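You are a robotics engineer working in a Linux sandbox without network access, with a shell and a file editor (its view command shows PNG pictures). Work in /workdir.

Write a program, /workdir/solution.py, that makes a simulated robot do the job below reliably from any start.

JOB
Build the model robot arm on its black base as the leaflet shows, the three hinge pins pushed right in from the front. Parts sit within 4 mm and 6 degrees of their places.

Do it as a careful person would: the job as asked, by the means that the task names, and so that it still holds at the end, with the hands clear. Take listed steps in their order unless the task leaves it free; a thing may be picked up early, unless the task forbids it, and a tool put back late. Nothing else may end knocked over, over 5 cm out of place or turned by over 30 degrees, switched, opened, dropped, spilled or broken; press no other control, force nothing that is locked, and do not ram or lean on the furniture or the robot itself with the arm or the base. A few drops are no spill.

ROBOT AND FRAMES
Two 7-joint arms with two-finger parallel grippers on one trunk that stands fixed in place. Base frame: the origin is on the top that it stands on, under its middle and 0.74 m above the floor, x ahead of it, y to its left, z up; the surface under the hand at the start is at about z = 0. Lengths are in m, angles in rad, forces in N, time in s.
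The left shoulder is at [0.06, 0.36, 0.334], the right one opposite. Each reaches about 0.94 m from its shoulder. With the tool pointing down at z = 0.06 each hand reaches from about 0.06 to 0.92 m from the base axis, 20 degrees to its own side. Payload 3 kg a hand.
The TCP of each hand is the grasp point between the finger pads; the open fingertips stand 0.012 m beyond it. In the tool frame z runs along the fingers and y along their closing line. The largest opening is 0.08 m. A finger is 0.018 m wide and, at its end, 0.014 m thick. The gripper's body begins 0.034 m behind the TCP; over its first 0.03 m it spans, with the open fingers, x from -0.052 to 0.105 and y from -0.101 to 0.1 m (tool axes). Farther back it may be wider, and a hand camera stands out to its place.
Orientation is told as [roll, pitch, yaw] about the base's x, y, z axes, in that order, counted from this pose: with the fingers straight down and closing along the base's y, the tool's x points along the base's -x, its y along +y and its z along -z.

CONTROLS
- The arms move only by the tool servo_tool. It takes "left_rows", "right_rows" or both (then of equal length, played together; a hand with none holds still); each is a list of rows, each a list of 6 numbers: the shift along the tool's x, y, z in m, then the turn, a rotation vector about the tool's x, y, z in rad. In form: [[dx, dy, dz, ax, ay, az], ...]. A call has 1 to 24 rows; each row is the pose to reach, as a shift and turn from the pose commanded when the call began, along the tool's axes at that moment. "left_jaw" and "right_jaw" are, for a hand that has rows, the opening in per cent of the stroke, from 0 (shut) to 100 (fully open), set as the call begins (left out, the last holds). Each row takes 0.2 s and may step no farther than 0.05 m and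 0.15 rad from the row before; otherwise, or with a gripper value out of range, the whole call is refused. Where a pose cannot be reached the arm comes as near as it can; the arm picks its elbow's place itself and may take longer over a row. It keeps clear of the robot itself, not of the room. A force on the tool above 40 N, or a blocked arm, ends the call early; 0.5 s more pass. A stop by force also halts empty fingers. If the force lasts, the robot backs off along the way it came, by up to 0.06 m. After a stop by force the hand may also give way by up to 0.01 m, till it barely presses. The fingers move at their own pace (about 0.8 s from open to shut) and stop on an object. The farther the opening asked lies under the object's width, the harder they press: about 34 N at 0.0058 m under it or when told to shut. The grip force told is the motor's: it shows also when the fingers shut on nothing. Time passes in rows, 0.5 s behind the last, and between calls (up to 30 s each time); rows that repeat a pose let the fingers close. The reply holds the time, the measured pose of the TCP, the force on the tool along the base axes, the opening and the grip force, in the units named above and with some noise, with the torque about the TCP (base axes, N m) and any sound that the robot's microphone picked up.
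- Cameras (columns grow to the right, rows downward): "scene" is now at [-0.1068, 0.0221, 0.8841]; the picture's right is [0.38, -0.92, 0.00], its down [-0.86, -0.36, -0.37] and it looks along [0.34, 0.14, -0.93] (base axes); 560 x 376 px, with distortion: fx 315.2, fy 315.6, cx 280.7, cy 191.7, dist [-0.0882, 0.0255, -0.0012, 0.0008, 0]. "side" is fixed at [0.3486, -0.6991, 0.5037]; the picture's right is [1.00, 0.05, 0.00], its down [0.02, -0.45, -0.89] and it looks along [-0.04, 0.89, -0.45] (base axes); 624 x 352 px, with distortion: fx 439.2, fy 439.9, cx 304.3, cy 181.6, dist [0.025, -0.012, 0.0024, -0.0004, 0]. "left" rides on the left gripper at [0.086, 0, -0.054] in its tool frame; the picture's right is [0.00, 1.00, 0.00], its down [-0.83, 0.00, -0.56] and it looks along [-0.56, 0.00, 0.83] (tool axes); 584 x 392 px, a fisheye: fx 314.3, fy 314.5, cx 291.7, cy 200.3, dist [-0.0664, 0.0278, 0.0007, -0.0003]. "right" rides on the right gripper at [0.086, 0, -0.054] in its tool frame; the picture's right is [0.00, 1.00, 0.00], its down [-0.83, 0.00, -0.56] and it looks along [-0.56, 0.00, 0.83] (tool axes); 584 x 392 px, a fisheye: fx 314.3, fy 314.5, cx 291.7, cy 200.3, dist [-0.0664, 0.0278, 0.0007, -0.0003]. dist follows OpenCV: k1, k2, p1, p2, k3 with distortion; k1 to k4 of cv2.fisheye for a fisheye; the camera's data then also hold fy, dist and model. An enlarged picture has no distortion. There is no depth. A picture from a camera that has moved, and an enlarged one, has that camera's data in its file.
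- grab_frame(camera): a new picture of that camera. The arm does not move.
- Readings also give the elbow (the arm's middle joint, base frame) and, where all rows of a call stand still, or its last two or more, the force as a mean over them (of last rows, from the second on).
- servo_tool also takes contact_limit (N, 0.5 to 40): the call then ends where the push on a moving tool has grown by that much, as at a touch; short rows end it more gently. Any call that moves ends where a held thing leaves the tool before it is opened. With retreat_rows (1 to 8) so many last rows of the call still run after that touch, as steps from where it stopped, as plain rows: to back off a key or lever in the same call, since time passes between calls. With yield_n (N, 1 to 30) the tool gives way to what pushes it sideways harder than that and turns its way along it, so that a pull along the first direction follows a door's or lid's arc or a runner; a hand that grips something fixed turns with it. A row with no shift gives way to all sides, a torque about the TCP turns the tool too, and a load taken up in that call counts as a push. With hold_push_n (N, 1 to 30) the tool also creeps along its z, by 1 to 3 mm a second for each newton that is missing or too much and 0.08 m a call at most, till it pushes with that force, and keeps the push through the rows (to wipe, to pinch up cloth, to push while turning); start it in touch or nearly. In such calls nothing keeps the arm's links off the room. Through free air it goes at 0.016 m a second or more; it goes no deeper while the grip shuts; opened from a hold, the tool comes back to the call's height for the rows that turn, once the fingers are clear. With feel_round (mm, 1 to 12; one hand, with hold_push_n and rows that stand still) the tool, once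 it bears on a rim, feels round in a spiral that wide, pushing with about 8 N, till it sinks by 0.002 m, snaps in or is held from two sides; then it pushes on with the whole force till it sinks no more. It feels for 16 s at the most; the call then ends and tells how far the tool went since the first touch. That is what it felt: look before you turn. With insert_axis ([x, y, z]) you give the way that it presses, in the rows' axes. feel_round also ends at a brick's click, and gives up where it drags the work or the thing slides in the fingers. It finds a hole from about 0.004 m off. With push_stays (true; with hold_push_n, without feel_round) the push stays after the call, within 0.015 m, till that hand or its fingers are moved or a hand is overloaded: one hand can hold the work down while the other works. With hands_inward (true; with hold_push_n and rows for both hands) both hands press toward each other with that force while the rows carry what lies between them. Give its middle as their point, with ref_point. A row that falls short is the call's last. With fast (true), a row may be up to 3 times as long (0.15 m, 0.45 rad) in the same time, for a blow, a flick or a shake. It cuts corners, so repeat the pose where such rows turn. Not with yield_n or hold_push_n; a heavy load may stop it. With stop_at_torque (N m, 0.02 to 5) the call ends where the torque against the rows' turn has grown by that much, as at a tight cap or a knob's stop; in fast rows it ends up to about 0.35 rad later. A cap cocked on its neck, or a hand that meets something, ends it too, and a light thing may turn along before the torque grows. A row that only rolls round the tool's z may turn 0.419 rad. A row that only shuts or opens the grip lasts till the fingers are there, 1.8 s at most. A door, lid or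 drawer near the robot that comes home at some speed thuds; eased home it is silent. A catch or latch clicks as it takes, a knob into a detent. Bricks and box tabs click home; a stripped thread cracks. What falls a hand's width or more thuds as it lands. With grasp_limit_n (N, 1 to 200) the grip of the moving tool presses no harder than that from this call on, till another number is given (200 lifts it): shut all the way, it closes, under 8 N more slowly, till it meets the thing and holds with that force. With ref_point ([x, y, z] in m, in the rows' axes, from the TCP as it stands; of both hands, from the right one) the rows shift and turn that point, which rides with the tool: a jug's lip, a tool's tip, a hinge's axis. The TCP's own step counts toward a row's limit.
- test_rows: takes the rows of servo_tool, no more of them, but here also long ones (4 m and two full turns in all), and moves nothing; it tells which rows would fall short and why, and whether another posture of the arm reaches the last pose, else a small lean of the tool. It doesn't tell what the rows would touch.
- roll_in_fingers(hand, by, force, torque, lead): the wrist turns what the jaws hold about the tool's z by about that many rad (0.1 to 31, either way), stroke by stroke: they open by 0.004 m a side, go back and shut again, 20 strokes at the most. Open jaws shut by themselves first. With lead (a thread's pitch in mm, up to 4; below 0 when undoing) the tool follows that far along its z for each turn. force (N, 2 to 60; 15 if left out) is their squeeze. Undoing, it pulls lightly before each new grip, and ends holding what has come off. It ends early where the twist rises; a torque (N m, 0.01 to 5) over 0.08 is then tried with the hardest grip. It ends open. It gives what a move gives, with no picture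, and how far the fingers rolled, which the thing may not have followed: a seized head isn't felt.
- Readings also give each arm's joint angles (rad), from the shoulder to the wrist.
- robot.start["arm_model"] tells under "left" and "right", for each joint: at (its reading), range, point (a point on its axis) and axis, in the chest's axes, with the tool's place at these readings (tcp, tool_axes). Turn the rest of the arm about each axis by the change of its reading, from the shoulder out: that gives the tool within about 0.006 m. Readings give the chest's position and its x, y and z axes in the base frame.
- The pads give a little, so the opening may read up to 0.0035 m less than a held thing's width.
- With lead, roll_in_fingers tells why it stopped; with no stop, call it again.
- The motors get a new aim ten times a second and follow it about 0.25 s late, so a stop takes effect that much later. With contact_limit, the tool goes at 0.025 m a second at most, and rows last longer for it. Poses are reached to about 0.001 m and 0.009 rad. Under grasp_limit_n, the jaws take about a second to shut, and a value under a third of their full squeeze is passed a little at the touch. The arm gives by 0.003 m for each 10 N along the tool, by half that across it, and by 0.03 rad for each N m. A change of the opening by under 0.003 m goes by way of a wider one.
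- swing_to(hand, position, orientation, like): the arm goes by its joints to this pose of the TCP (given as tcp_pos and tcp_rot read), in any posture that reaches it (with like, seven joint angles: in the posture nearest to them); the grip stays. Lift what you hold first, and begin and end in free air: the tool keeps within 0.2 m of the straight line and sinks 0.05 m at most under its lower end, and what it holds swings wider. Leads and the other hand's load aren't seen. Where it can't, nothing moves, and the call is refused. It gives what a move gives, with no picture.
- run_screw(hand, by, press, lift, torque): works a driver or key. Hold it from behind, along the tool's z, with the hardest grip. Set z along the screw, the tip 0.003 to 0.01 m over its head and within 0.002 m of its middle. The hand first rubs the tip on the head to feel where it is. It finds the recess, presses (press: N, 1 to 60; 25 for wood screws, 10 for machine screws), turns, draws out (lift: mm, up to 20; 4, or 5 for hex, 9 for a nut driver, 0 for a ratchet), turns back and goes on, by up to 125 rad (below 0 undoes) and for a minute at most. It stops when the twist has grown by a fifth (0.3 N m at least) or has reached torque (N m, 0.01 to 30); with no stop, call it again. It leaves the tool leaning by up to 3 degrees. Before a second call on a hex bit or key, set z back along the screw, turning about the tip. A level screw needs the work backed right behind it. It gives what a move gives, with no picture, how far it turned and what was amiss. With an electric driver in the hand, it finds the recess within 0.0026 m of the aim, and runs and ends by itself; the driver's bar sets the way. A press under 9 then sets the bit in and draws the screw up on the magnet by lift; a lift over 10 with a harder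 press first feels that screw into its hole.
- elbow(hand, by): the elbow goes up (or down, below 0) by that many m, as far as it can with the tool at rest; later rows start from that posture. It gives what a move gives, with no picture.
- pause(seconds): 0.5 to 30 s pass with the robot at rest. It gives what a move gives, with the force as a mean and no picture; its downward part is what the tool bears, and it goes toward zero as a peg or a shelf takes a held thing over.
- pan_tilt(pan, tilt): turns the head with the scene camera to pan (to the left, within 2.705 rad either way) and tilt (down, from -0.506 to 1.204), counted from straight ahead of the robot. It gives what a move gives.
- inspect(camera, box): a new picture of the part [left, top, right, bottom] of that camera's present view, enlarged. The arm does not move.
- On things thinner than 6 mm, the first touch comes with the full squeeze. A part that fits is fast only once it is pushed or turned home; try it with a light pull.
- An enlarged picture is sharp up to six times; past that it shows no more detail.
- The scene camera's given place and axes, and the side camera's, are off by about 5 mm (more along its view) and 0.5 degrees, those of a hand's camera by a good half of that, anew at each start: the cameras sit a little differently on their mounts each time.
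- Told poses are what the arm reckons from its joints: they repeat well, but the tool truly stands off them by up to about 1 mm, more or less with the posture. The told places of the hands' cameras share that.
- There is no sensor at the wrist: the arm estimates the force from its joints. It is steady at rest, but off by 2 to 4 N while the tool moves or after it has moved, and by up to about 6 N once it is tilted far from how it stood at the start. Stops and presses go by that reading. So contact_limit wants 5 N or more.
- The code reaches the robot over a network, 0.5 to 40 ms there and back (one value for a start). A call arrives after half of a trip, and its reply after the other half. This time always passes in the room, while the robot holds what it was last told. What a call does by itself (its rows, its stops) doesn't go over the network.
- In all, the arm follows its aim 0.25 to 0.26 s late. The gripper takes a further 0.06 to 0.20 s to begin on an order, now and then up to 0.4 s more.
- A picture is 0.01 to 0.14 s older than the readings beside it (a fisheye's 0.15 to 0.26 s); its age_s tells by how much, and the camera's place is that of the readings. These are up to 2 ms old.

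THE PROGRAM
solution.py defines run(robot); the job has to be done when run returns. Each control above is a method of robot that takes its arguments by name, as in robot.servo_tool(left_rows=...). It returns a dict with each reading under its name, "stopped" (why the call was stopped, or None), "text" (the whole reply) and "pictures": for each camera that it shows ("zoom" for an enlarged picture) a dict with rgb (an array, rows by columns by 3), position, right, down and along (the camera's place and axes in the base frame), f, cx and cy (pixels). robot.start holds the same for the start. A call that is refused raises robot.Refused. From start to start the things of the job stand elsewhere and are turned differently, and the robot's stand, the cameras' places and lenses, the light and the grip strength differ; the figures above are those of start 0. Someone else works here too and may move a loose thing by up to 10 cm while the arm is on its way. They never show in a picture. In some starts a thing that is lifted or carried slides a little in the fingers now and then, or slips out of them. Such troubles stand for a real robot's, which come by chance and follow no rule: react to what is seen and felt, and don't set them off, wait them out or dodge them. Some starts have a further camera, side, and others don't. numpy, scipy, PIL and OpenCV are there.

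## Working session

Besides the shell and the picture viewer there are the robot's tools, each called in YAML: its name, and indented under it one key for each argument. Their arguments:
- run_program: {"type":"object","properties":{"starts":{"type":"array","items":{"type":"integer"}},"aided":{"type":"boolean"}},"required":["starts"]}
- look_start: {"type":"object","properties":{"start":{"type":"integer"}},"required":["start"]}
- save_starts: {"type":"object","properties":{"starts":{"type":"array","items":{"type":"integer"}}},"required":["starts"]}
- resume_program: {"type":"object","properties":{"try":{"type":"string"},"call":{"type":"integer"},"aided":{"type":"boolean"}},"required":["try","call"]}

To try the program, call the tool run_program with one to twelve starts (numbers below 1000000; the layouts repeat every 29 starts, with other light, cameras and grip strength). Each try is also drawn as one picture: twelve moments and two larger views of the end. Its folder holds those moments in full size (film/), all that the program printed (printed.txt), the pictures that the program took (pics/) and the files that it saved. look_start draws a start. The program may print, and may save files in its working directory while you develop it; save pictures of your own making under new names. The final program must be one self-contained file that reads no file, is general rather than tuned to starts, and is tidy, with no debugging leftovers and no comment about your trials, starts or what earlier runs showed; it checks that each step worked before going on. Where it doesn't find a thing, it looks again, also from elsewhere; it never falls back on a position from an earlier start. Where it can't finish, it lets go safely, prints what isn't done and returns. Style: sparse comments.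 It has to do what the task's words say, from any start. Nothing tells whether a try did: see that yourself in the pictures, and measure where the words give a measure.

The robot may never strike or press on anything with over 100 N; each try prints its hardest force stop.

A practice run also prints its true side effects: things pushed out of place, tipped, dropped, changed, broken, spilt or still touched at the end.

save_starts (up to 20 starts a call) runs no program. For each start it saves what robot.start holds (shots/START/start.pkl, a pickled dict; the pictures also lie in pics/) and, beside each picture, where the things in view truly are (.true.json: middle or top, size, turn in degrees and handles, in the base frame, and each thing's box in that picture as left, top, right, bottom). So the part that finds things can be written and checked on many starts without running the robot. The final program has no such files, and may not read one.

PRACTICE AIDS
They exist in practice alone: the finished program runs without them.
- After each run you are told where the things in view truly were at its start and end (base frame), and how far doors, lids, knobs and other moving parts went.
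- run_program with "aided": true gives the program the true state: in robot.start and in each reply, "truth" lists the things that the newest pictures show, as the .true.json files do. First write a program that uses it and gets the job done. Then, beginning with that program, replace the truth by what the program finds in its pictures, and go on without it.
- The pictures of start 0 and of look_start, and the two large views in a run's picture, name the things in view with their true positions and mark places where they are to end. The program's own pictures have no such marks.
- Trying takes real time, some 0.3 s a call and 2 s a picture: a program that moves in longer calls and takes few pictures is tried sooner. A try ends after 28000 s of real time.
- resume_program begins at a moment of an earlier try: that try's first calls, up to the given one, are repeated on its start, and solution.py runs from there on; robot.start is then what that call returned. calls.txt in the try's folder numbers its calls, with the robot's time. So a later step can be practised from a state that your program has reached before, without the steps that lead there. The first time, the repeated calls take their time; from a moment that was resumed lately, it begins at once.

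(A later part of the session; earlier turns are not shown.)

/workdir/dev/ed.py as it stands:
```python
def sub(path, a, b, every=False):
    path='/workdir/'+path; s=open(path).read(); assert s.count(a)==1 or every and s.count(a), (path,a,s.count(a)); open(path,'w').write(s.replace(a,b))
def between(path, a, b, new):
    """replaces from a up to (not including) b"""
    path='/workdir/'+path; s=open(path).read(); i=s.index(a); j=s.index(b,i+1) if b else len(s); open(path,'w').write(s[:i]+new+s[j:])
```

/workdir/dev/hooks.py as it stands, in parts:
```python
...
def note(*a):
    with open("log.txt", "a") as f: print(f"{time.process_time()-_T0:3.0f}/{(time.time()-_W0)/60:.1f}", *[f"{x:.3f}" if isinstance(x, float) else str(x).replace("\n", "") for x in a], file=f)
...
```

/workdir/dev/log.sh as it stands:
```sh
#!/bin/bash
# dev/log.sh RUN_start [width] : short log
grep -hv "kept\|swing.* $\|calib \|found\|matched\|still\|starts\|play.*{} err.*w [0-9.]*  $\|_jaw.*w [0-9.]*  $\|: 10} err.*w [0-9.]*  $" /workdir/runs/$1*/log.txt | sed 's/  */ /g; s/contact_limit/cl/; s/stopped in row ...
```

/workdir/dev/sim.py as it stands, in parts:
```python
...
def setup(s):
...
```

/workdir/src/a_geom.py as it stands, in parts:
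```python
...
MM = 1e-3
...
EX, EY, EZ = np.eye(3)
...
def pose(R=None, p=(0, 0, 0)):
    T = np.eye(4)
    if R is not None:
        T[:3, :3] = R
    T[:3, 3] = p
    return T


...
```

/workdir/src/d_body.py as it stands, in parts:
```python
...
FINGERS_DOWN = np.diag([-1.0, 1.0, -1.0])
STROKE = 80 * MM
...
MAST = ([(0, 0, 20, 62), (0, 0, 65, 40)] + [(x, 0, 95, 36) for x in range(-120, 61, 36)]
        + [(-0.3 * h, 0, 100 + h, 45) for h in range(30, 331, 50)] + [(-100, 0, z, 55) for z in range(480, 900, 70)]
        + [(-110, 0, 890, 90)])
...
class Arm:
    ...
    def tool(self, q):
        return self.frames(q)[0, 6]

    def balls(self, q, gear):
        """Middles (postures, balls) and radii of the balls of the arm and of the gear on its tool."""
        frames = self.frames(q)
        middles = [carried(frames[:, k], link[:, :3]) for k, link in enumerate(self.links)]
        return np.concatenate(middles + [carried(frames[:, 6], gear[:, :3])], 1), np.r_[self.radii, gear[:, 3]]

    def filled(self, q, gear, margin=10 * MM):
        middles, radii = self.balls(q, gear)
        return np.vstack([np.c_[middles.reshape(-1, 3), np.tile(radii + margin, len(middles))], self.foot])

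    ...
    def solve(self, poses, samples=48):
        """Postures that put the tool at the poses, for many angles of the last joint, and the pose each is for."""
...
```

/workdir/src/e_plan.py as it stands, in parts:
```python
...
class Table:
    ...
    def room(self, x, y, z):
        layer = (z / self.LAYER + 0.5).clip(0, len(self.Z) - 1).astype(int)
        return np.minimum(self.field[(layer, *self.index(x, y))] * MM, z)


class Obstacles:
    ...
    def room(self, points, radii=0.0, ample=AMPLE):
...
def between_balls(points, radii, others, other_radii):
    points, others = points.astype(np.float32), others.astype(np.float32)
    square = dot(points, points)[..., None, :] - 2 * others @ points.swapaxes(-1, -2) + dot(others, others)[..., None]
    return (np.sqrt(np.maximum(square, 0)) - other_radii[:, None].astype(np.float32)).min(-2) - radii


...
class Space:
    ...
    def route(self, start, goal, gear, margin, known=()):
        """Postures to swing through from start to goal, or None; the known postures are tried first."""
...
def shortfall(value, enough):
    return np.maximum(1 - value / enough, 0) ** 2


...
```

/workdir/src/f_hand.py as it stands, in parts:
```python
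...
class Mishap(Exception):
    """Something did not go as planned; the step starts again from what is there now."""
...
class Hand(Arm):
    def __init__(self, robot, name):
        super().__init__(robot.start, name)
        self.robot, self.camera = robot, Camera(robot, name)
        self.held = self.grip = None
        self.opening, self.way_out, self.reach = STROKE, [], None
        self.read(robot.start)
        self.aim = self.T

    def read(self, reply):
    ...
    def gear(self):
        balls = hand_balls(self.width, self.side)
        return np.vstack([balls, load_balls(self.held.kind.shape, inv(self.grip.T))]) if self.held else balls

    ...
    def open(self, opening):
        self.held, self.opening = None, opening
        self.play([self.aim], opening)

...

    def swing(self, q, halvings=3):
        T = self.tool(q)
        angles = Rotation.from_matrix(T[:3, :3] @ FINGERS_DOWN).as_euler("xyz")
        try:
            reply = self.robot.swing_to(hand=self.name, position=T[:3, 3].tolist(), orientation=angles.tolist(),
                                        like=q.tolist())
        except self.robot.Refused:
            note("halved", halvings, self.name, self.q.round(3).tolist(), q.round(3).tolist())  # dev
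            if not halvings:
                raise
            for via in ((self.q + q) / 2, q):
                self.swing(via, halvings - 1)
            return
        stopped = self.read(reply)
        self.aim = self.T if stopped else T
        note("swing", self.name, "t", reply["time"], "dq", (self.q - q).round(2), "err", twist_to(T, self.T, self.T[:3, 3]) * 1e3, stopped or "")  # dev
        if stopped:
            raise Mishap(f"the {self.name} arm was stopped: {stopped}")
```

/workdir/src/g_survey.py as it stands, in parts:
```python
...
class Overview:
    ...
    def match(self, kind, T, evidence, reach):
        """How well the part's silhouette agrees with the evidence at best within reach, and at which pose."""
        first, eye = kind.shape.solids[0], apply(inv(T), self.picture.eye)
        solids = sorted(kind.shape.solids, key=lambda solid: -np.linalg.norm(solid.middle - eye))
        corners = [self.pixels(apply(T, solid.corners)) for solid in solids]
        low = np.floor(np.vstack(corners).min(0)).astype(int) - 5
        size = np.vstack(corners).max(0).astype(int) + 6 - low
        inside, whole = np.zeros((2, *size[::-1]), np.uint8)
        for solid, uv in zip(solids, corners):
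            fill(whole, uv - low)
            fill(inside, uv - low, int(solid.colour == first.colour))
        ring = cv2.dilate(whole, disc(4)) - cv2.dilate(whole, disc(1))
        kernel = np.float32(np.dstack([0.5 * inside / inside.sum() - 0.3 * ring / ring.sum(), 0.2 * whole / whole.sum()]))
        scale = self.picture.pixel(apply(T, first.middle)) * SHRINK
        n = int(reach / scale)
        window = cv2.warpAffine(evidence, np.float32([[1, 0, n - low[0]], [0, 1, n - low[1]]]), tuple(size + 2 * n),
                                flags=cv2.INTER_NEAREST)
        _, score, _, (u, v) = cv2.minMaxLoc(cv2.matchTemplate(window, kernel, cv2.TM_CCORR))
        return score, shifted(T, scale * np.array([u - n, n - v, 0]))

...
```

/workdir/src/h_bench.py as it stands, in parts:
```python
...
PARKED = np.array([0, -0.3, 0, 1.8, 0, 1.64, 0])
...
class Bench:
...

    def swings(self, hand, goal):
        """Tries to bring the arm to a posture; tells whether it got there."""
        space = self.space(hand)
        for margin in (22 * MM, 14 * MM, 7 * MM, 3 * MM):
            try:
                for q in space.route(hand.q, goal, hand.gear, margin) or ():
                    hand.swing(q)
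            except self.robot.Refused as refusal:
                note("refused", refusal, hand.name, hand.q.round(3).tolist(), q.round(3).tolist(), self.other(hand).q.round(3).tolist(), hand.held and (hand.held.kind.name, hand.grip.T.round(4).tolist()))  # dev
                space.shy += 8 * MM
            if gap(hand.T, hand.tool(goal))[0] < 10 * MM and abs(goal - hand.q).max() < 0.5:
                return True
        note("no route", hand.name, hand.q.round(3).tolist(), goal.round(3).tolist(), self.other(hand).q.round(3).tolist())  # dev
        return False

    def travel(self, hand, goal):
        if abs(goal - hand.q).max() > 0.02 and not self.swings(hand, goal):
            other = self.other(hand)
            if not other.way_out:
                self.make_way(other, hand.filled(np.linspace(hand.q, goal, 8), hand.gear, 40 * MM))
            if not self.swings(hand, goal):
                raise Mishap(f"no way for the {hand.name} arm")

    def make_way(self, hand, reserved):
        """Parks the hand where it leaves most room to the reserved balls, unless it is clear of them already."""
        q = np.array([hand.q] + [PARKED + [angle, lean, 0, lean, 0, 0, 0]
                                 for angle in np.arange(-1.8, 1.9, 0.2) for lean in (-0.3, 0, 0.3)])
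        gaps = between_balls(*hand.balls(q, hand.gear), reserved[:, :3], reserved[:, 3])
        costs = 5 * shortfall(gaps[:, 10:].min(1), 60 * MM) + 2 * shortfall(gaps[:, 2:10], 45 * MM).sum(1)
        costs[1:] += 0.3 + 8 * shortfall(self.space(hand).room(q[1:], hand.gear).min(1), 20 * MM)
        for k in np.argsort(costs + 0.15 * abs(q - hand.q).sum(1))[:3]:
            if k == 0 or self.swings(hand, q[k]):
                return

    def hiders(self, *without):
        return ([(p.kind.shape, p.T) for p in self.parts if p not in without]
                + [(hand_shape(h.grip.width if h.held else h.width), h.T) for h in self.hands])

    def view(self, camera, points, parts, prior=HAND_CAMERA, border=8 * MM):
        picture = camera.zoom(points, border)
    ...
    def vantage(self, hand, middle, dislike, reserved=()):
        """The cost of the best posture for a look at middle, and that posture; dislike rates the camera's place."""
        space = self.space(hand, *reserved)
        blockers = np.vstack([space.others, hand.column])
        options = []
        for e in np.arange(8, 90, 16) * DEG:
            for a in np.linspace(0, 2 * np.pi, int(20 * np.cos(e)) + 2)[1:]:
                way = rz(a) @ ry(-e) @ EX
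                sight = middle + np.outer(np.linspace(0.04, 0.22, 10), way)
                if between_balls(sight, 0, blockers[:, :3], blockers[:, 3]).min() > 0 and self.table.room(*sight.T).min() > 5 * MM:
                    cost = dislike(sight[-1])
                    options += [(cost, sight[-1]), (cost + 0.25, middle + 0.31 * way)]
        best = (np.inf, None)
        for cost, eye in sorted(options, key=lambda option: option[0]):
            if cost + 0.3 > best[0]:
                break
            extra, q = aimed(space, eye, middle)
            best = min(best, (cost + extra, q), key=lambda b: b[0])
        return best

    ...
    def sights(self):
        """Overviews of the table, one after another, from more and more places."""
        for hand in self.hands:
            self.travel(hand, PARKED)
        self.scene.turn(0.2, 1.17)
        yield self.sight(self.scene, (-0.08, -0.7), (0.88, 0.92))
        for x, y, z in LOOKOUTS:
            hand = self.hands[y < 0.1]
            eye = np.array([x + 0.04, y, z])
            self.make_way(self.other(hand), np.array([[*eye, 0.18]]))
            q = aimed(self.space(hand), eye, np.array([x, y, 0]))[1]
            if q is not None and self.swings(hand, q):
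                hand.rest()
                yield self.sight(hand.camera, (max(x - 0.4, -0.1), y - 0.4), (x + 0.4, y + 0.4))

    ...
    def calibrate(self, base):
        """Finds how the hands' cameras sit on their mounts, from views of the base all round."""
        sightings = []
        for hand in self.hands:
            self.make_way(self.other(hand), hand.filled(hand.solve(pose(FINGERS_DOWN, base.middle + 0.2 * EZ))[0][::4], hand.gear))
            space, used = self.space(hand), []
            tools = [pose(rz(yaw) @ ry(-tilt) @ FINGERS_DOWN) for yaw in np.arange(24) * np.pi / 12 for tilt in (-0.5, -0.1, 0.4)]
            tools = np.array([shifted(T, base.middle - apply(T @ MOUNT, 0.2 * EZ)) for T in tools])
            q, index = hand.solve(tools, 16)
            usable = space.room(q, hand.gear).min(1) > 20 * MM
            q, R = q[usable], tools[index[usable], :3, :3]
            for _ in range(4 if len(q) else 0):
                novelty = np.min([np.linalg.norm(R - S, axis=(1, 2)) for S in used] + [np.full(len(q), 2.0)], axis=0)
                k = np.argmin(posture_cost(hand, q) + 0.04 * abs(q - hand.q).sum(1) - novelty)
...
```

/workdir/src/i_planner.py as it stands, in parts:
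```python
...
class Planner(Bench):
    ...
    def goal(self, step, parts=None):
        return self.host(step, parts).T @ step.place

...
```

View /workdir/start0/pics/000_scene.png

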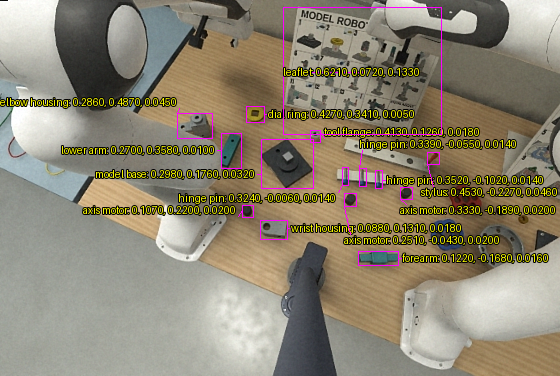

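View /workdir/runs/027_start8/film.png

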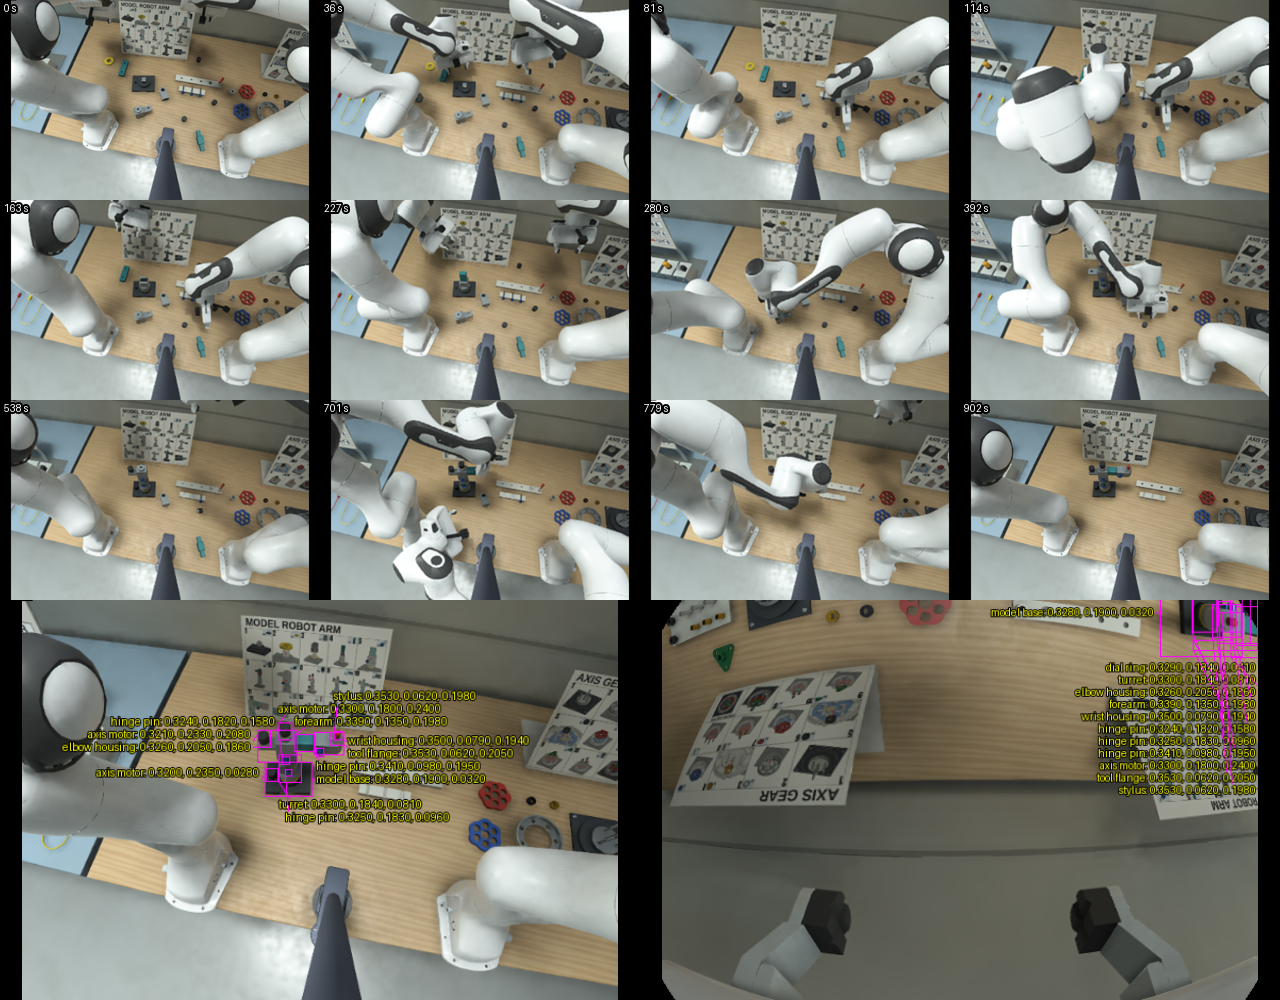

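```bash
cd /workdir && dev/log.sh 027_start8 200 | tail -75
```

```text
 56/17.5 short 28.260 push -1.878 wrong [ 0.2 0.1 -1.1]
 56/17.6 play left 7 {'cl': 5} err [ 2.6 -14.8 1.3 -1.9 -0.3 -0. ] F [ 0. -2.8 3.2] w 0.032 TOUCH 4
 56/17.6 align [(0.83, 141), (0.87, 247)] held [-0.3 -0.0 0.0 -3.2 -1.0 -0.4] host [ -0.5 1.2 0.0 -12.8 -6.6 -1.1] wrong [-1.1 0.7 0.3]
 56/17.6 short 28.129 push -3.080 wrong [-1.1 0.7 0.3]
 56/17.7 play left 7 {'cl': 5} err [ 2.4 -14.0 -0.2 -2.9 -0.5 0. ] F [-0.1 0.3 0.1] w 0.032 TOUCH 4
 56/17.8 align [(0.76, 127), (0.69, 242)] held [ 2.7 0.0 0.9 -0.2 0.3 -0.4] host [ 1.0 -3.7 -0.2 44.0 13.9 -18.5] wrong [-0.3 0.5 -1.1]
 56/17.8 short 18.072 push 0.637 wrong [-0.3 0.5 -1.1]
 56/17.9 play left 8 {'cl': 5} err [ 0.1 -0.5 -0.2 0.9 0.1 -2. ] F [ 0.6 -1.2 1.5] w 0.032 
 56/17.9 align [(0.84, 99), (0.95, 241)] held [-0.6 0. 0.2 12.4 40.5 -1.0] host [-0.2 -0.0 0.5 1.1 -4.9 19.2] wrong [-0.3 0.4 -0.4]
 56/17.9 short -0.292 push -0.918 wrong [-0.3 0.4 -0.4]
 56/18.1 check forearm 0.845 204 rel [ 0.2 -0.0 -0.5 -10.8 14.6 -3.7 ] wrong [-0.1 0.3 -0.9]
 56/18.1 direct wrist housing 0.908
 56/18.1 STEP wrist housing wrist housing left fit [ 0.3 0.1 -0.9] [ 0.0 -0.3 -0.9] skew 0.000
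 57/18.4 spot 0.995 190 [ 0.2 0.0 -0.7 1.6 -1.9 -1.1 ]
 57/18.5 spot 0.998 191 [ 0.3 -0.3 -0.4 -2.5 0.7 4.4]
 57/18.8 halved 3 left [-0.044, -0.087, 1.356, 2.602, -0.22, 0.565, 0.305] [-0.461, -0.415, 1.366, 2.592, 1.133, 0.612, 1.742]
 58/19.0 align [(0.99, 177)] held [-0.1 -0.3 -0.8 1.0 -3.4 -3.3] host [] wrong [-0.6 -0.7 -0.3]
 58/19.2 align [(1.0, 178), (0.0, 0)] held [-0.1 -0.0 0.2 -0.2 -1.1 -0.6] host [0. 0. 0. 0. 0. 0.] wrong [-0.1 1.7 1.7]
 58/19.2 vantage inf doubt 3.078
 58/19.2 doubt 3.078
 58/19.3 play left 7 {'cl': 5} err [-0.0 0.0 0.0 3.1 -0.1 -2.3] F [ 0.6 -1.5 -0.9] w 0.040 
 58/19.4 align [(1.0, 177), (0.0, 0)] held [ 0.0 0.0 0.0 -0.7 0.3 0.4] host [0. 0. 0. 0. 0. 0.] wrong [-0.7 1.2 0.9]
 58/19.4 short 17.465 push -1.550 wrong [-0.7 1.2 0.9]
 58/19.6 play left 8 {'cl': 5} err [-0.6 -0.4 0.1 3.1 -0.1 -2.3] F [ 0.1 -2.8 0.4] w 0.040 
 58/19.7 align [(0.99, 178), (0.0, 0)] held [-0.3 0.0 0.1 -0.7 -0.0 -0.3] host [0. 0. 0. 0. 0. 0.] wrong [ 1.1 -0.2 0.7]
 58/19.7 short -1.243 push -3.322 wrong [ 1.1 -0.2 0.7]
 58/19.9 check wrist housing 0.854 119 rel [ 2. -0.6 -0.1 -34.9 23.3 -6.1] wrong [-0.2 3.1 -1.1]
 58/19.9 direct wrist pin 0.725
 58/19.9 STEP wrist pin hinge pin left fit [ 0.3 -0. -0.9] [ 0.2 0.3 -0.9] skew 0.000
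 59/20.0 spot 0.986 144 [-0.2 0.9 0.5 -0. 1.3 7.4]
 59/20.1 spot 0.979 143 [ 0.1 0.0 0.3 -0.0 1.7 0.4]
 59/20.4 align [(0.96, 154)] held [ 0.3 -0.1 0.2 1.6 -33.2 -2.8] host [] wrong [-0.9 -0. 0.3]
 59/20.5 align [(0.84, 153), (0.99, 208)] held [ 0.1 0.0 -0.2 -0.1 10.1 0.2] host [ 1.4 -1.3 -1.9 7.5 -38.2 -3.1] wrong [-0.1 0.2 0.2]
 59/20.5 vantage 1.842 doubt 1.653
 59/20.6 align [(0.89, 292), (0.88, 364)] held [ 0.1 0.2 -0.0 0.3 32.6 -0.7] host [ 0.7 -0.8 -0.6 33.9 -33.1 16.8] wrong [-0.9 0.8 1.2]
 59/20.6 doubt 0.529
 60/20.7 align [(0.81, 151), (0.98, 204)] held [ -0.0 -0.0 -0.1 -0.2 -19.6 0.3] host [ 0.6 -0.4 -1.4 -26.2 -6.7 -22.2] wrong [ 0.6 -0.1 0.4]
 60/20.7 vantage 1.597 doubt 1.657
 60/20.8 align [(0.89, 291), (0.88, 361)] held [-0.1 0.1 0.0 0.3 -2.1 -0.4] host [-0.0 -0.0 -0.1 0.4 -2.6 2.2] wrong [-0.2 0.5 1.6]
 60/20.8 doubt 0.529
 60/20.9 play left 7 {'cl': 5} err [-0.4 0.0 -0.3 0.4 0.0 -3.6] F [ 0. -0.5 -0.5] w 0.017 
 60/21.0 align [(0.93, 97), (0.89, 155)] held [-0.3 0.0 0.6 3.5 -2.7 -9.9] host [ 0.7 -1.1 0.6 36.9 11.3 7.9 ] wrong [-0.9 -1. 1.8]
 60/21.0 short 29.542 push -0.123 wrong [-0.9 -1. 1.8]
 60/21.1 play left 7 {'cl': 5} err [-0.2 -0.0 -0.6 0.4 0.0 -3.6] F [ 1. -0.5 -0.6] w 0.017 
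 60/21.2 align [(0.89, 62), (0.89, 155)] held [-0.5 0.0 -0.2 1.1 -1.0 -3.3] host [ 1.2 -0.6 0.1 -3.6 -0.9 13.8] wrong [-1. -1.6 2. ]
 60/21.2 short 13.642 push 1.107 wrong [-1. -1.6 2. ]
 60/21.3 play left 7 {'cl': 5} err [-0.0 -0.0 -0.6 0.4 0.0 -3.6] F [-0.5 0.5 -0.7] w 0.017 
 60/21.4 align [(0.0, 5), (0.91, 154)] held [-0.3 0.0 1. -0.0 -5.8 0.1] host [ 0.8 -0.3 0.6 0.9 1.0 0.8] wrong [-0.2 -2. 4. ]
 60/21.4 short -0.998 push -0.598 wrong [-0.2 -2. 4. ]
 61/21.6 check wrist pin 0.947 85 rel [ 0.4 -0.6 -2.8 15.1 0. 17.9] wrong [0. 0.1 1.5]
 61/21.6 direct tool flange 0.378
 61/21.6 STEP tool flange tool flange left fit [-0.0 -0.0 -1. ] [-0.0 0.1 -0.9] skew 0.000
 61/21.9 spot 0.962 281 [-1.1 0.9 0.2 3.1 -1.2 -6.4]
 61/22.0 spot 0.964 285 [ -0.1 -0.1 0.3 1.4 -0.4 -10.6]
 62/22.3 align [(0.85, 255)] held [ 0.0 0.5 0.5 -2.8 -9.5 -0.0] host [] wrong [-1.1 -0.1 -1.4]
 62/22.4 align [(0.82, 255), (0.97, 181)] held [-0.0 0.0 -0.1 -1.8 3.0 -0.1] host [ 0.5 -0.2 -2.0 -49.4 -1.7 13.6] wrong [-0.2 -0.2 -1.3]
 62/22.4 vantage 2.946 doubt 0.957
 64/22.7 align [(0.86, 426), (0.93, 416)] held [-0.5 0.1 0.2 -1.1 7.4 -0.9] host [ 0.7 -0.2 -1.9 -58.0 -14.7 12.7] wrong [-0.1 0.1 -0.7]
 64/22.7 doubt 0.434
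 64/22.8 play left 12 {'cl': 5} err [ 0.0 -0.5 0.2 -0.1 -1.0 -1.7] F [ 0.3 -1.8 3.2] w 0.029 
 64/22.8 short -0.930 push -3.259 wrong [0.4 0.5 2. ]
 64/23.0 check tool flange 0.925 384 rel [ -0.7 -0.4 0.5 -12.1 6.1 0. ] wrong [-0.1 -0.3 -0.1]
 65/23.0 direct stylus -0.421
 65/23.0 STEP stylus stylus left fit [-0. 0. -1.] [-0.0 0.0 -1. ] skew 0.000
 65/23.1 spot 0.960 126 [ -0.8 1.7 0.4 -3.3 -0.3 -37.1]
 65/23.1 spot 0.949 126 [ 0.0 -0.0 0.4 0.0 0.0 12.9]
 65/23.4 align [(0.89, 151)] held [ 1.3 0.4 -1.1 -1.9 10.8 0.2] host [] wrong [ 0.4 -0.2 -1.5]
 65/23.5 align [(0.89, 165), (0.88, 223)] held [ 0.1 0.1 -0.1 0.1 -0.5 0.1 ] host [ -0.8 -0.6 0.5 2.8 -13.5 -1.8] wrong [1.1 0.1 0.5]
 66/23.5 vantage 2.084 doubt 1.151
 66/23.8 align [(0.95, 278), (0.88, 445)] held [-0.1 0.0 -0.0 -0.3 -9.0 0.7] host [-0.6 -0.8 -0.1 7.6 -6.3 -1.3] wrong [0.7 0.3 0.1]
 66/23.8 doubt 0.597
 66/24.0 play left 24 {'cl': 5} err [-0.8 -0.2 0.0 0.7 -2.8 -1.4] F [-0.5 0.2 1.5] w 0.013 
 66/24.1 play left 4 {'cl': 5} err [-0.1 0.1 0.0 0.5 -1.4 -0.4] F [ 0.1 -0.8 1.7] w 0.013 
 66/24.1 short -0.845 push -1.748 wrong [1.1 0.4 0.8]
 67/24.2 check stylus 0.914 83 rel [-0.8 -0.0 -0.9 0.0 12.8 0. ] wrong [-0. -0.3 -0.1]
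```

```bash
cd /workdir && ls runs; for d in runs/00[1-9]_* runs/01[0-5]_*; do if grep -qi "base" $d/printed.txt 2>/dev/null; then echo == $d; grep -i -A12 "base\|lift" $d/printed.txt | cut -c1-200 | head -20; fi; done | head -90
```

```text
003_start0
004_start0
005_start0
006_start0
007_start24
007_start4
008_start0
009_start17
009_start22
010_start11
011_start11
012_start11
013_start11
014_start11
015_start11
015_start18
016_start19
017_start19
018_start19
019_start19
020_start19
021_start10
021_start22
022_start17
022_start5
023_start0
023_start1
023_start2
023_start3
023_start39
023_start4
023_start46
023_start51
023_start6
023_start7
023_start8
023_start9
024_start12
024_start13
024_start14
025_start12
025_start15
026_start1
026_start2
027_start0
027_start1
027_start2
027_start4
027_start8
== runs/003_start0
[{'name': 'model base', 'centre': [0.298, 0.176, 0.032], 'size': [0.132, 0.1, 0.064], 'yaw': -122.0, 'tilt': 0, 'foot_top_z': [0.0, 0.064]}, {'name': 'dial ring', 'centre': [0.427, 0.341, 0.005], 'siz
['Refused', '_answer', '_n', 'start']
== runs/006_start0
model base 0 0.5 0.0004 [0.096, -0.201, 0.401, 2.641, 0.323, 1.166, 0.269]
model base 0 0 0.0006 [-0.07, -0.885, 1.126, 3.032, 1.045, 0.937, 0.052]
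model base -1.5 -0.3 0.0857 [-0.379, -1.714, 1.274, 3.032, 1.37, 1.723, -0.667]
model base -1.5 0.1 0.0546 [-0.864, -1.033, 1.426, 2.588, 0.979, 1.482, -0.646]
model base 1.2 0 0.1013 [-0.972, -0.995, 1.541, 2.48, 1.061, 1.363, 2.072]
model base -2.8 0 0.0756 [-0.967, -0.993, 1.539, 2.484, 1.063, 1.356, 2.073]
dial ring 0 0.4 0.2019 [-0.909, -0.995, 1.571, 2.606, 1.127, 1.292, 2.021]
dial ring -1.5 0 0.2268 [-1.199, -0.757, 1.88, 2.375, 0.665, 1.33, 0.836]
Traceback (most recent call last):
  File "solution.py", line 68, in run
    shots(L,'lower arm',0.065,[(0,0.4,0.2),(-1.5,0,0.2),(0,-0.2,0.22)])
    ~~~~~^^^^^^^^^^^^^^^^^^^^^^^^^^^^^^^^^^^^^^^^^^^^^^^^^^^^^^^^^^^^^^
  File "solution.py", line 61, in shots
    zoom(robot,A.name,c,P,rad)
```

```bash
cd /workdir && for d in runs/01[6-9]_* runs/020_* runs/021*; do echo == $d $(wc -l < $d/printed.txt) $(wc -l < $d/log.txt 2>/dev/null); done; cut -c1-190 runs/020_start19/printed.txt | head -40; cut -c1-190 runs/019_start19/printed.txt | head -30
```

```text
== runs/016_start19 17 103
== runs/017_start19 20
== runs/018_start19 4
== runs/019_start19 32
== runs/020_start19 17 73
== runs/021_start10 0 7
== runs/021_start22 0 7
Traceback (most recent call last):
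  File "solution.py", line 1553, in run
    job.mount(step)
    ~~~~~~~~~^^^^^^
  File "solution.py", line 1544, in mount
    self.pick(part, transfer)
    ~~~~~~~~~^^^^^^^^^^^^^^^^
  File "solution.py", line 1451, in pick
    hand.move(T, step=4 * MM, contact_limit=12)
    ~~~~~~~~~^^^^^^^^^^^^^^^^^^^^^^^^^^^^^^^^^^
  File "solution.py", line 1234, in move
    raise Mishap(f"the {self.name} hand did not get through: {stopped}")
<run_path>.Mishap: the right hand did not get through: stopped in row 8 (right hand): the force on the tool changed by as much as was asked; the commanded pose now lies on the row's line, as
1 False False 0.0
1 False False 0.0
0.98 False False 0.0
0.96 False False 0.0
0.94 129.6 132.7 0.05
0.92 135.9 139.0 0.05
0.9 142.1 145.1 0.05
0.85 148.1 151.0 0.05
0.8 153.8 156.6 0.05
0.7 159.2 161.8 0.05
0.6 164.0 166.3 0.05
0.5 168.3 170.4 0.05
0.4 172.2 173.9 0.05
0.3 175.4 176.9 0.05
0.2 178.1 179.3 0.05
0.1 180.3 181.3 0.05
1.05 False False 0.05
1.1 False False 0.05
joint 0 -0.15 False False 0.05
joint 0 0.15 False False 0.05
joint 1 -0.15 184.8 188.1 0.05
joint 1 0.15 False False 0.05
joint 2 0.15 191.4 194.8 0.05
joint 3 -0.15 198.1 201.4 0.05
joint 3 0.15 False False 0.05
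joint 4 -0.15 204.8 208.1 0.05
joint 4 0.15 False False 0.05
joint 5 -0.15 211.5 214.8 0.05
joint 5 0.15 False False 0.05
joint 6 -0.15 False False 0.05bash: runs/017_start19/log.txt: No such file or directory
bash: runs/018_start19/log.txt: No such file or directory
bash: runs/019_start19/log.txt: No such file or directory
```

```bash
cd /workdir && for d in 011_start11 012_start11 013_start11 014_start11 015_start11 015_start18; do echo == $d; tail -n 14 runs/$d/printed.txt | cut -c1-170; done | head -90
```

```text
== 011_start11
== 012_start11
== 013_start11
== 014_start11
  File "solution.py", line 1526, in run
    job.mount(step)
    ~~~~~~~~~^^^^^^
  File "solution.py", line 1518, in mount
    self.insert(step, transfer, None if q is None else other)
    ~~~~~~~~~~~^^^^^^^^^^^^^^^^^^^^^^^^^^^^^^^^^^^^^^^^^^^^^^
  File "solution.py", line 1470, in insert
    self.travel(hand, reach.trail[0])
    ~~~~~~~~~~~^^^^^^^^^^^^^^^^^^^^^^
  File "solution.py", line 1292, in travel
    raise Mishap(f"no way for the {hand.name} arm")
<run_path>.Mishap: no way for the left arm
== 015_start11
  File "solution.py", line 1543, in run
    job.mount(step)
    ~~~~~~~~~^^^^^^
  File "solution.py", line 1534, in mount
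    self.pick(part, transfer)
    ~~~~~~~~~^^^^^^^^^^^^^^^^
  File "solution.py", line 1441, in pick
    hand.move(T, step=4 * MM, contact_limit=12)
    ~~~~~~~~~^^^^^^^^^^^^^^^^^^^^^^^^^^^^^^^^^^
  File "solution.py", line 1233, in move
    raise Mishap(f"the {self.name} hand did not get through: {stopped}")
<run_path>.Mishap: the left hand did not get through: stopped in row 9 (left hand): the force on the tool changed by as much as was asked; the commanded pose now lies on 
== 015_start18
    job.mount(step)
    ~~~~~~~~~^^^^^^
  File "solution.py", line 1534, in mount
    self.pick(part, transfer)
    ~~~~~~~~~^^^^^^^^^^^^^^^^
  File "solution.py", line 1431, in pick
    self.travel(hand, reach.trail[0])
    ~~~~~~~~~~~^^^^^^^^^^^^^^^^^^^^^^
  File "solution.py", line 1291, in travel
    hand.swing(q)
    ~~~~~~~~~~^^^
  File "solution.py", line 1253, in swing
    raise Mishap(f"the {self.name} arm was stopped: {stopped}")
<run_path>.Mishap: the left arm was stopped: stopped (left hand): the force on the tool passed its limit at 40 N (the readings are from after the stop); the commanded pos
```

```bash
cd /workdir && for d in 004_start0 005_start0 007_start24 008_start0 009_start17 009_start22 010_start11; do echo == $d; grep -n -i "lift\|post" runs/$d/solution.py | head -5 | cut -c1-200; done; tail -n 25 runs/010_start11/printed.txt | cut -c1-200
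```

```text
== 004_start0
== 005_start0
== 007_start24
== 008_start0
== 009_start17
== 009_start22
== 010_start11
179:def lift(outline, axis, level):
184:    return Solid(np.vstack([lift(outline, axis, level) for level in levels]), colour, bevel)
188:    corners = np.vstack([lift(circle(r) + at, 2, z) for r, z in profile])
194:    return lift(outline, axis, level) * MM, side * np.eye(3)[axis], hosts, steep
657:    """The kinematics of one arm; joint angles come in arrays of one posture a row."""
Traceback (most recent call last):
  File "solution.py", line 1523, in run
    job.mount(step)
    ~~~~~~~~~^^^^^^
  File "solution.py", line 1514, in mount
    self.pick(part, transfer)
    ~~~~~~~~~^^^^^^^^^^^^^^^^
  File "solution.py", line 1438, in pick
    hand.move(*[change @ A for A in reach.after], step=12 * MM)
    ~~~~~~~~~^^^^^^^^^^^^^^^^^^^^^^^^^^^^^^^^^^^^^^^^^^^^^^^^^^
  File "solution.py", line 1222, in move
    raise Mishap(f"the {self.name} hand did not get through: {stopped}")
<run_path>.Mishap: the right hand did not get through: None
```

```bash
cd /workdir && grep -l "model base" runs/*/solution.py; tail -n 30 runs/008_start0/solution.py | cut -c1-180; tail -n 22 runs/008_start0/printed.txt | cut -c1-160
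```

```text
runs/006_start0/solution.py
runs/007_start24/solution.py
runs/007_start4/solution.py
runs/008_start0/solution.py
runs/010_start11/solution.py
runs/013_start11/solution.py
runs/014_start11/solution.py
runs/015_start11/solution.py
runs/015_start18/solution.py
runs/016_start19/solution.py
runs/017_start19/solution.py
runs/018_start19/solution.py
runs/019_start19/solution.py
runs/020_start19/solution.py
runs/021_start10/solution.py
runs/021_start22/solution.py
runs/022_start17/solution.py
runs/022_start5/solution.py
runs/023_start0/solution.py
runs/023_start1/solution.py
runs/023_start2/solution.py
runs/023_start3/solution.py
runs/023_start39/solution.py
runs/023_start4/solution.py
runs/023_start46/solution.py
runs/023_start51/solution.py
runs/023_start6/solution.py
runs/023_start7/solution.py
runs/023_start8/solution.py
runs/023_start9/solution.py
        q=np.concatenate(out); return q[((q>s.lo)&(q<s.hi)).all(1)]
_f=open('log.txt','w')
import builtins
def print(*a): builtins.print(*a,file=_f,flush=True)
def run(robot):
    A={n:Arm(robot,n) for n in('left','right')}; K={n:Kin(robot.start,n) for n in A}
    T={}
    for t in robot.start['truth']: T.setdefault(t['name'],t)
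    L,R=A['left'],A['right']
    L.go([0.45,0.45,0.35])
    c=robot.start['pictures']['side']
    p=np.array([0.45,-0.15,0.25]); v=p+[0,0,0.06]-c['position']; el=np.arctan2(-v[2],np.hypot(v[0],v[1])); az=np.arctan2(v[1],v[0])
    R.go([0.45,-0.15,0.33])
    for i,yaw in enumerate((0,np.pi/2,np.pi,-np.pi/2)):
        Rr=rz(az-np.pi/2)@rx(-el)@rz(yaw)@R0
        if i==3: R.go(p,rz(np.pi/2)@R0); R.go(p,R0)
        r=R.go(p,Rr,hold=3,jaw=100 if i<2 else 30); print('POSE',r['right_tcp_pos'],r['right_tcp_rot'],r['right_grip_width'],r['right_joint angles'])
        zoom(robot,'side',c,p-Rr[:,2]*0.06,0.13)
        if i!=2: zoom(robot,'side',c,p-Rr[:,2]*0.015,0.06)
    robot.grab_frame(camera='right')
    r=robot.grab_frame(camera='scene'); print(r['text'])
    R.go([0.45,-0.2,0.35],R0,jaw=70)
    b=T['model base']; yaw=np.radians(b['yaw']); P=np.array(b['centre'])+rz(yaw)@[0.006,0,0]; P[2]=0.052
    G=rz(yaw+np.pi)@R0
    R.go(P+[0,0,0.15],G); r=R.go(P,G,hold=2,contact_limit=10); print(r['text'])
    robot.grab_frame(camera='right')
    r=R.go(P,G,hold=6,jaw=0); print(r['text'])
    r=R.go(P+[0,0,0.03],hold=5,step=0.005); print(r['text'])
    r=R.go(P+[0.06,0.0,0.03],rz(yaw+np.pi-1.2)@R0,hold=3); print(r['text'])
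    r=R.go(P+[0.06,0.0,0.0],step=0.005); r=R.go(R.p,hold=5,jaw=70); R.go(R.p+[0,0,0.2])
```

```bash
cd /workdir && grep -i "right_contact\|right_mean\|right_wrist\|right_tcp_pos\|right_grip" runs/008_start0/log.txt | tail -24 | cut -c1-120
```

```text
right_tcp_pos: [0.295, 0.1709, 0.0518]
right_contact_force: [-0.5, 1.1, -0.6]
right_mean force: [-0.67, 1.38, -0.09]
right_wrist_torque: [-0.16, 0.05, -0.06]
right_grip_width: 0.0564
right_grip_force: 0.2
right_tcp_pos: [0.2952, 0.1709, 0.052]
right_contact_force: [0.0, 2.5, -0.9]
right_mean force: [-0.01, 1.08, -0.43]
right_wrist_torque: [-0.44, -0.19, -0.21]
right_grip_width: 0.0241
right_grip_force: 33.5
right_tcp_pos: [0.2951, 0.1702, 0.0815]
right_contact_force: [-0.9, 2.5, -26.0]
right_mean force: [-0.78, 2.33, -25.91]
right_wrist_torque: [-0.39, -0.01, -0.14]
right_grip_width: 0.0241
right_grip_force: 33.9
right_tcp_pos: [0.3548, 0.1708, 0.0818]
right_contact_force: [-0.4, 0.6, -26.3]
right_mean force: [-0.54, 1.09, -26.39]
right_wrist_torque: [-0.08, -0.01, -0.1]
right_grip_width: 0.0241
right_grip_force: 34.3
```

```bash
cd /workdir && cp -r src /tmp/src_before && python - <<'EOF'
exec(open('dev/ed.py').read())
# hand: wake and arrival
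sub('src/f_hand.py','self.opening, self.way_out, self.reach = STROKE, [], None','self.opening, self.way_out, self.wake, self.reach = STROKE, [], [], None')
sub('src/f_hand.py','''    def swing(self, q, halvings=3):
        T = self.tool(q)
''','''    def stands_at(self, q):
        off = np.linalg.norm(np.subtract(*self.balls(np.array([self.q, q]), self.gear)[0]), axis=1)
        return off.max() < 60 * MM and off[len(self.radii):].max() < 10 * MM

    def swing(self, q, halvings=3):
        T, self.wake = self.tool(q), [self.q] + self.wake[:9]
''')
between('src/h_bench.py','    def swings(self, hand, goal):','    def hiders(self','''    def swings(self, hand, goal):
        """Tries to bring the arm to a posture; tells whether it got there."""
        space = self.space(hand)
        for margin in (22, 14, 7, 3) * (abs(goal - hand.q).max() > 0.02):
            try:
                for q in space.route(hand.q, goal, hand.gear, margin * MM, hand.wake) or ():
                    hand.swing(q)
            except self.robot.Refused as refusal:
                note("refused", refusal, hand.name, hand.q.round(3).tolist(), q.round(3).tolist(), self.other(hand).q.round(3).tolist(), hand.held and (hand.held.kind.name, hand.grip.T.round(4).tolist()))  # dev
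                space.shy += 8 * MM
            if hand.stands_at(goal):
                break
        hand.stands_at(goal) or note("no route", hand.name, hand.q.round(3).tolist(), goal.round(3).tolist(), self.other(hand).q.round(3).tolist())  # dev
        return hand.stands_at(goal)

    def travel(self, hand, goal):
        if not self.swings(hand, goal):
            self.make_room(hand, hand.filled(np.linspace(hand.q, goal, 8), hand.gear, 40 * MM))
            if not self.swings(hand, goal):
                raise Mishap(f"no way for the {hand.name} arm")

    def park(self, hand, reserved):
        """Brings the arm up to where it leaves most room to the reserved balls; tells whether it could."""
        q = np.array([hand.q] + [PARKED + [angle, lean, 0, lean, 0, 0, 0]
                                 for angle in np.arange(-1.8, 1.9, 0.2) for lean in (-0.3, 0, 0.55)])
        gaps = between_balls(*hand.balls(q, hand.gear), reserved[:, :3], reserved[:, 3])
        costs = 5 * shortfall(gaps[:, 10:].min(1), 60 * MM) + 2 * shortfall(gaps[:, 2:10], 45 * MM).sum(1)
        costs[1:] += 0.3 + 8 * shortfall(self.space(hand).room(q[1:], hand.gear).min(1), 20 * MM)
        costs[0] += np.inf if hand.T[2, 3] < 0.42 else 0
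        return any(self.swings(hand, q[k]) for k in np.argsort(costs + 0.15 * abs(q - hand.q).sum(1))[:3])

    def make_room(self, hand, reserved):
        """Parks the other arm, and this one before it if it shuts the other in."""
        other = self.other(hand)
        if not self.park(other, reserved) and not hand.way_out:
            self.park(hand, other.filled(other.q, other.gear))
            self.park(other, reserved)

''')
sub('src/h_bench.py','''        space = self.space(hand, *reserved)
        blockers = np.vstack([space.others, hand.column])
''','''        space, other = self.space(hand, *reserved), self.other(hand)
        blockers = np.vstack([other.filled(other.q, other.gear[:0], 0.0), hand.column, np.array(MAST) * MM])
''')
sub('src/h_bench.py','self.make_way(self.other(hand), np.array([[*eye, 0.18]]))','self.make_room(hand, np.array([[*eye, 0.18]]))')
sub('src/h_bench.py','''            self.make_way(self.other(hand), hand.filled(hand.solve(pose(FINGERS_DOWN, base.middle + 0.2 * EZ))[0][::4], hand.gear))
''','''            self.make_room(hand, np.array([[*base.middle + h * EZ, 0.15] for h in (0.2, 0.35, 0.5)]))
''')
sub('src/g_survey.py','''        kernel = np.float32(np.dstack([0.5 * inside / inside.sum() - 0.3 * ring / ring.sum(), 0.2 * whole / whole.sum()]))
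''','''        inside, ring, whole = (np.float32(mask / max(mask.sum(), 1)) for mask in (inside, ring, whole))
        kernel = np.dstack([0.5 * inside - 0.3 * ring, 0.2 * whole])
''')
EOF
grep -n "make_way" src/*.py; cat dev/base.py; python - <<'EOF'
import sys; sys.argv=['x']
exec(open('/workdir/dev/sim.py').read())
j=setup(0)
for h in j.hands:
    for lean in (-.3,0,.55): print(h.name,lean,h.tool(PARKED+[0,lean,0,lean,0,0,0])[:3,3], j.space(h).room(np.array([PARKED+[a,lean,0,lean,0,0,0] for a in np.arange(-1.8,1.9,.4)]),h.gear).min(1)*1e3)
EOF
```

```text
src/j_handler.py:35:        self.make_way(self.other(hand), self.swept(hand))
src/j_handler.py:46:            self.make_way(self.other(hand), self.swept(hand, 45 * MM))
import sys,glob,pickle,json,time; sys.path.insert(0,'/workdir')
for _f in sorted(glob.glob('/workdir/src/*.py')): exec(compile(open(_f).read(),_f,'exec'))
from truth import things
from mont import mont
np.set_printoptions(precision=3,suppress=True,linewidth=200)
NAMES={k.name:k for k in KIT}; NAMES['model base']=BASE
def from_truth(t):
    k=NAMES[t['name']]; R=rz(t['yaw']*DEG)@rx(t['tilt']*DEG)
    return Part(k,pose(R,t['centre'])@pose(None,-k.shape.middle))
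def true_parts(ts): return [from_truth(t) for t in ts if t['name'] in NAMES]
def paint(h,T,x,y,z):
    p=apply(inv(T),Table.CELLS); m=(p[...,0]>x[0])&(p[...,0]<x[1])&(p[...,1]>y[0])&(p[...,1]<y[1]); h[m]=np.maximum(h,z(p) if callable(z) else z)[m]
def true_table(ts):
    h=np.zeros(Table.CELLS.shape[:2])
    for t in ts:
        T=pose(rz(t['yaw']*DEG),t['centre'][:2]+[0])
        if t['name']=='leaflet': paint(h,T,(-.21,.21),(-.1,.1),lambda p:np.minimum((p[...,1]+.1)*1.7+.01,.27))
        if t['name']=='stylus': paint(h,T,(-.255,.015),(-.02,.02),.02)
    h[Table.CELLS[...,0]>0.82]=1
    return Table(h)
left -0.3 [0.389 0.36  0.824] [ 40.     40.     40.     40.     40.     40.     40.     40.     27.951 -28.249]
left 0 [0.511 0.36  0.563] [ 40.     40.     40.     40.     40.     40.     40.     40.     36.478 -82.561]
left 0.55 [0.342 0.36  0.161] [ -8.    -12.    -38.     40.     40.     27.     40.     40.    -14.754 -69.614]
right -0.3 [ 0.389 -0.36   0.824] [ 40.     40.     40.     40.     40.     40.     40.     40.     27.951 -28.249]
right 0 [ 0.511 -0.36   0.563] [ 40.     40.     40.     40.     40.     40.     40.     40.     36.478 -82.561]
right 0.55 [ 0.342 -0.36   0.161] [ 40.     40.     27.     40.     32.     40.     40.     40.    -14.754 -69.614]
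```

```bash
cd /workdir && python - <<'EOF'
exec(open('dev/ed.py').read())
sub('src/h_bench.py','''        q = np.array([hand.q] + [PARKED + [angle, lean, 0, lean, 0, 0, 0]
                                 for angle in np.arange(-1.8, 1.9, 0.2) for lean in (-0.3, 0, 0.55)])
''','''        q = np.array([hand.q] + [PARKED + [angle, lean, 0, bend, 0, 0, 0] for angle in np.arange(-1.8, 1.9, 0.2)
                                 for lean, bend in ((-0.3, -0.3), (0, 0), (0.55, -0.55))])
''')
EOF
python - <<'EOF'
import sys; sys.argv=['x']
exec(open('/workdir/dev/sim.py').read())
j=setup(0)
for h in j.hands:
    for lean,b in ((-0.3, -0.3), (0, 0), (0.55, -0.55)): print(h.name,lean,h.tool(PARKED+[0,lean,0,b,0,0,0])[:3,3], j.space(h).room(np.array([PARKED+[a,lean,0,b,0,0,0] for a in np.arange(-1.8,1.9,.4)]),h.gear).min(1)*1e3)
EOF
```

```text
left -0.3 [0.389 0.36  0.824] [ 40.     40.     40.     40.     40.     40.     40.     40.     27.951 -28.249]
left 0 [0.511 0.36  0.563] [ 40.     40.     40.     40.     40.     40.     40.     40.     36.478 -82.561]
left 0.55 [0.684 0.36  0.522] [ 40.     40.     26.     34.     40.     40.     40.      2.387 -42.179 -62.389]
right -0.3 [ 0.389 -0.36   0.824] [ 40.     40.     40.     40.     40.     40.     40.     40.     27.951 -28.249]
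right 0 [ 0.511 -0.36   0.563] [ 40.     40.     40.     40.     40.     40.     40.     40.     36.478 -82.561]
right 0.55 [ 0.684 -0.36   0.522] [ 40.     40.     40.     40.     40.     40.     40.      2.387 -42.179 -62.389]
```

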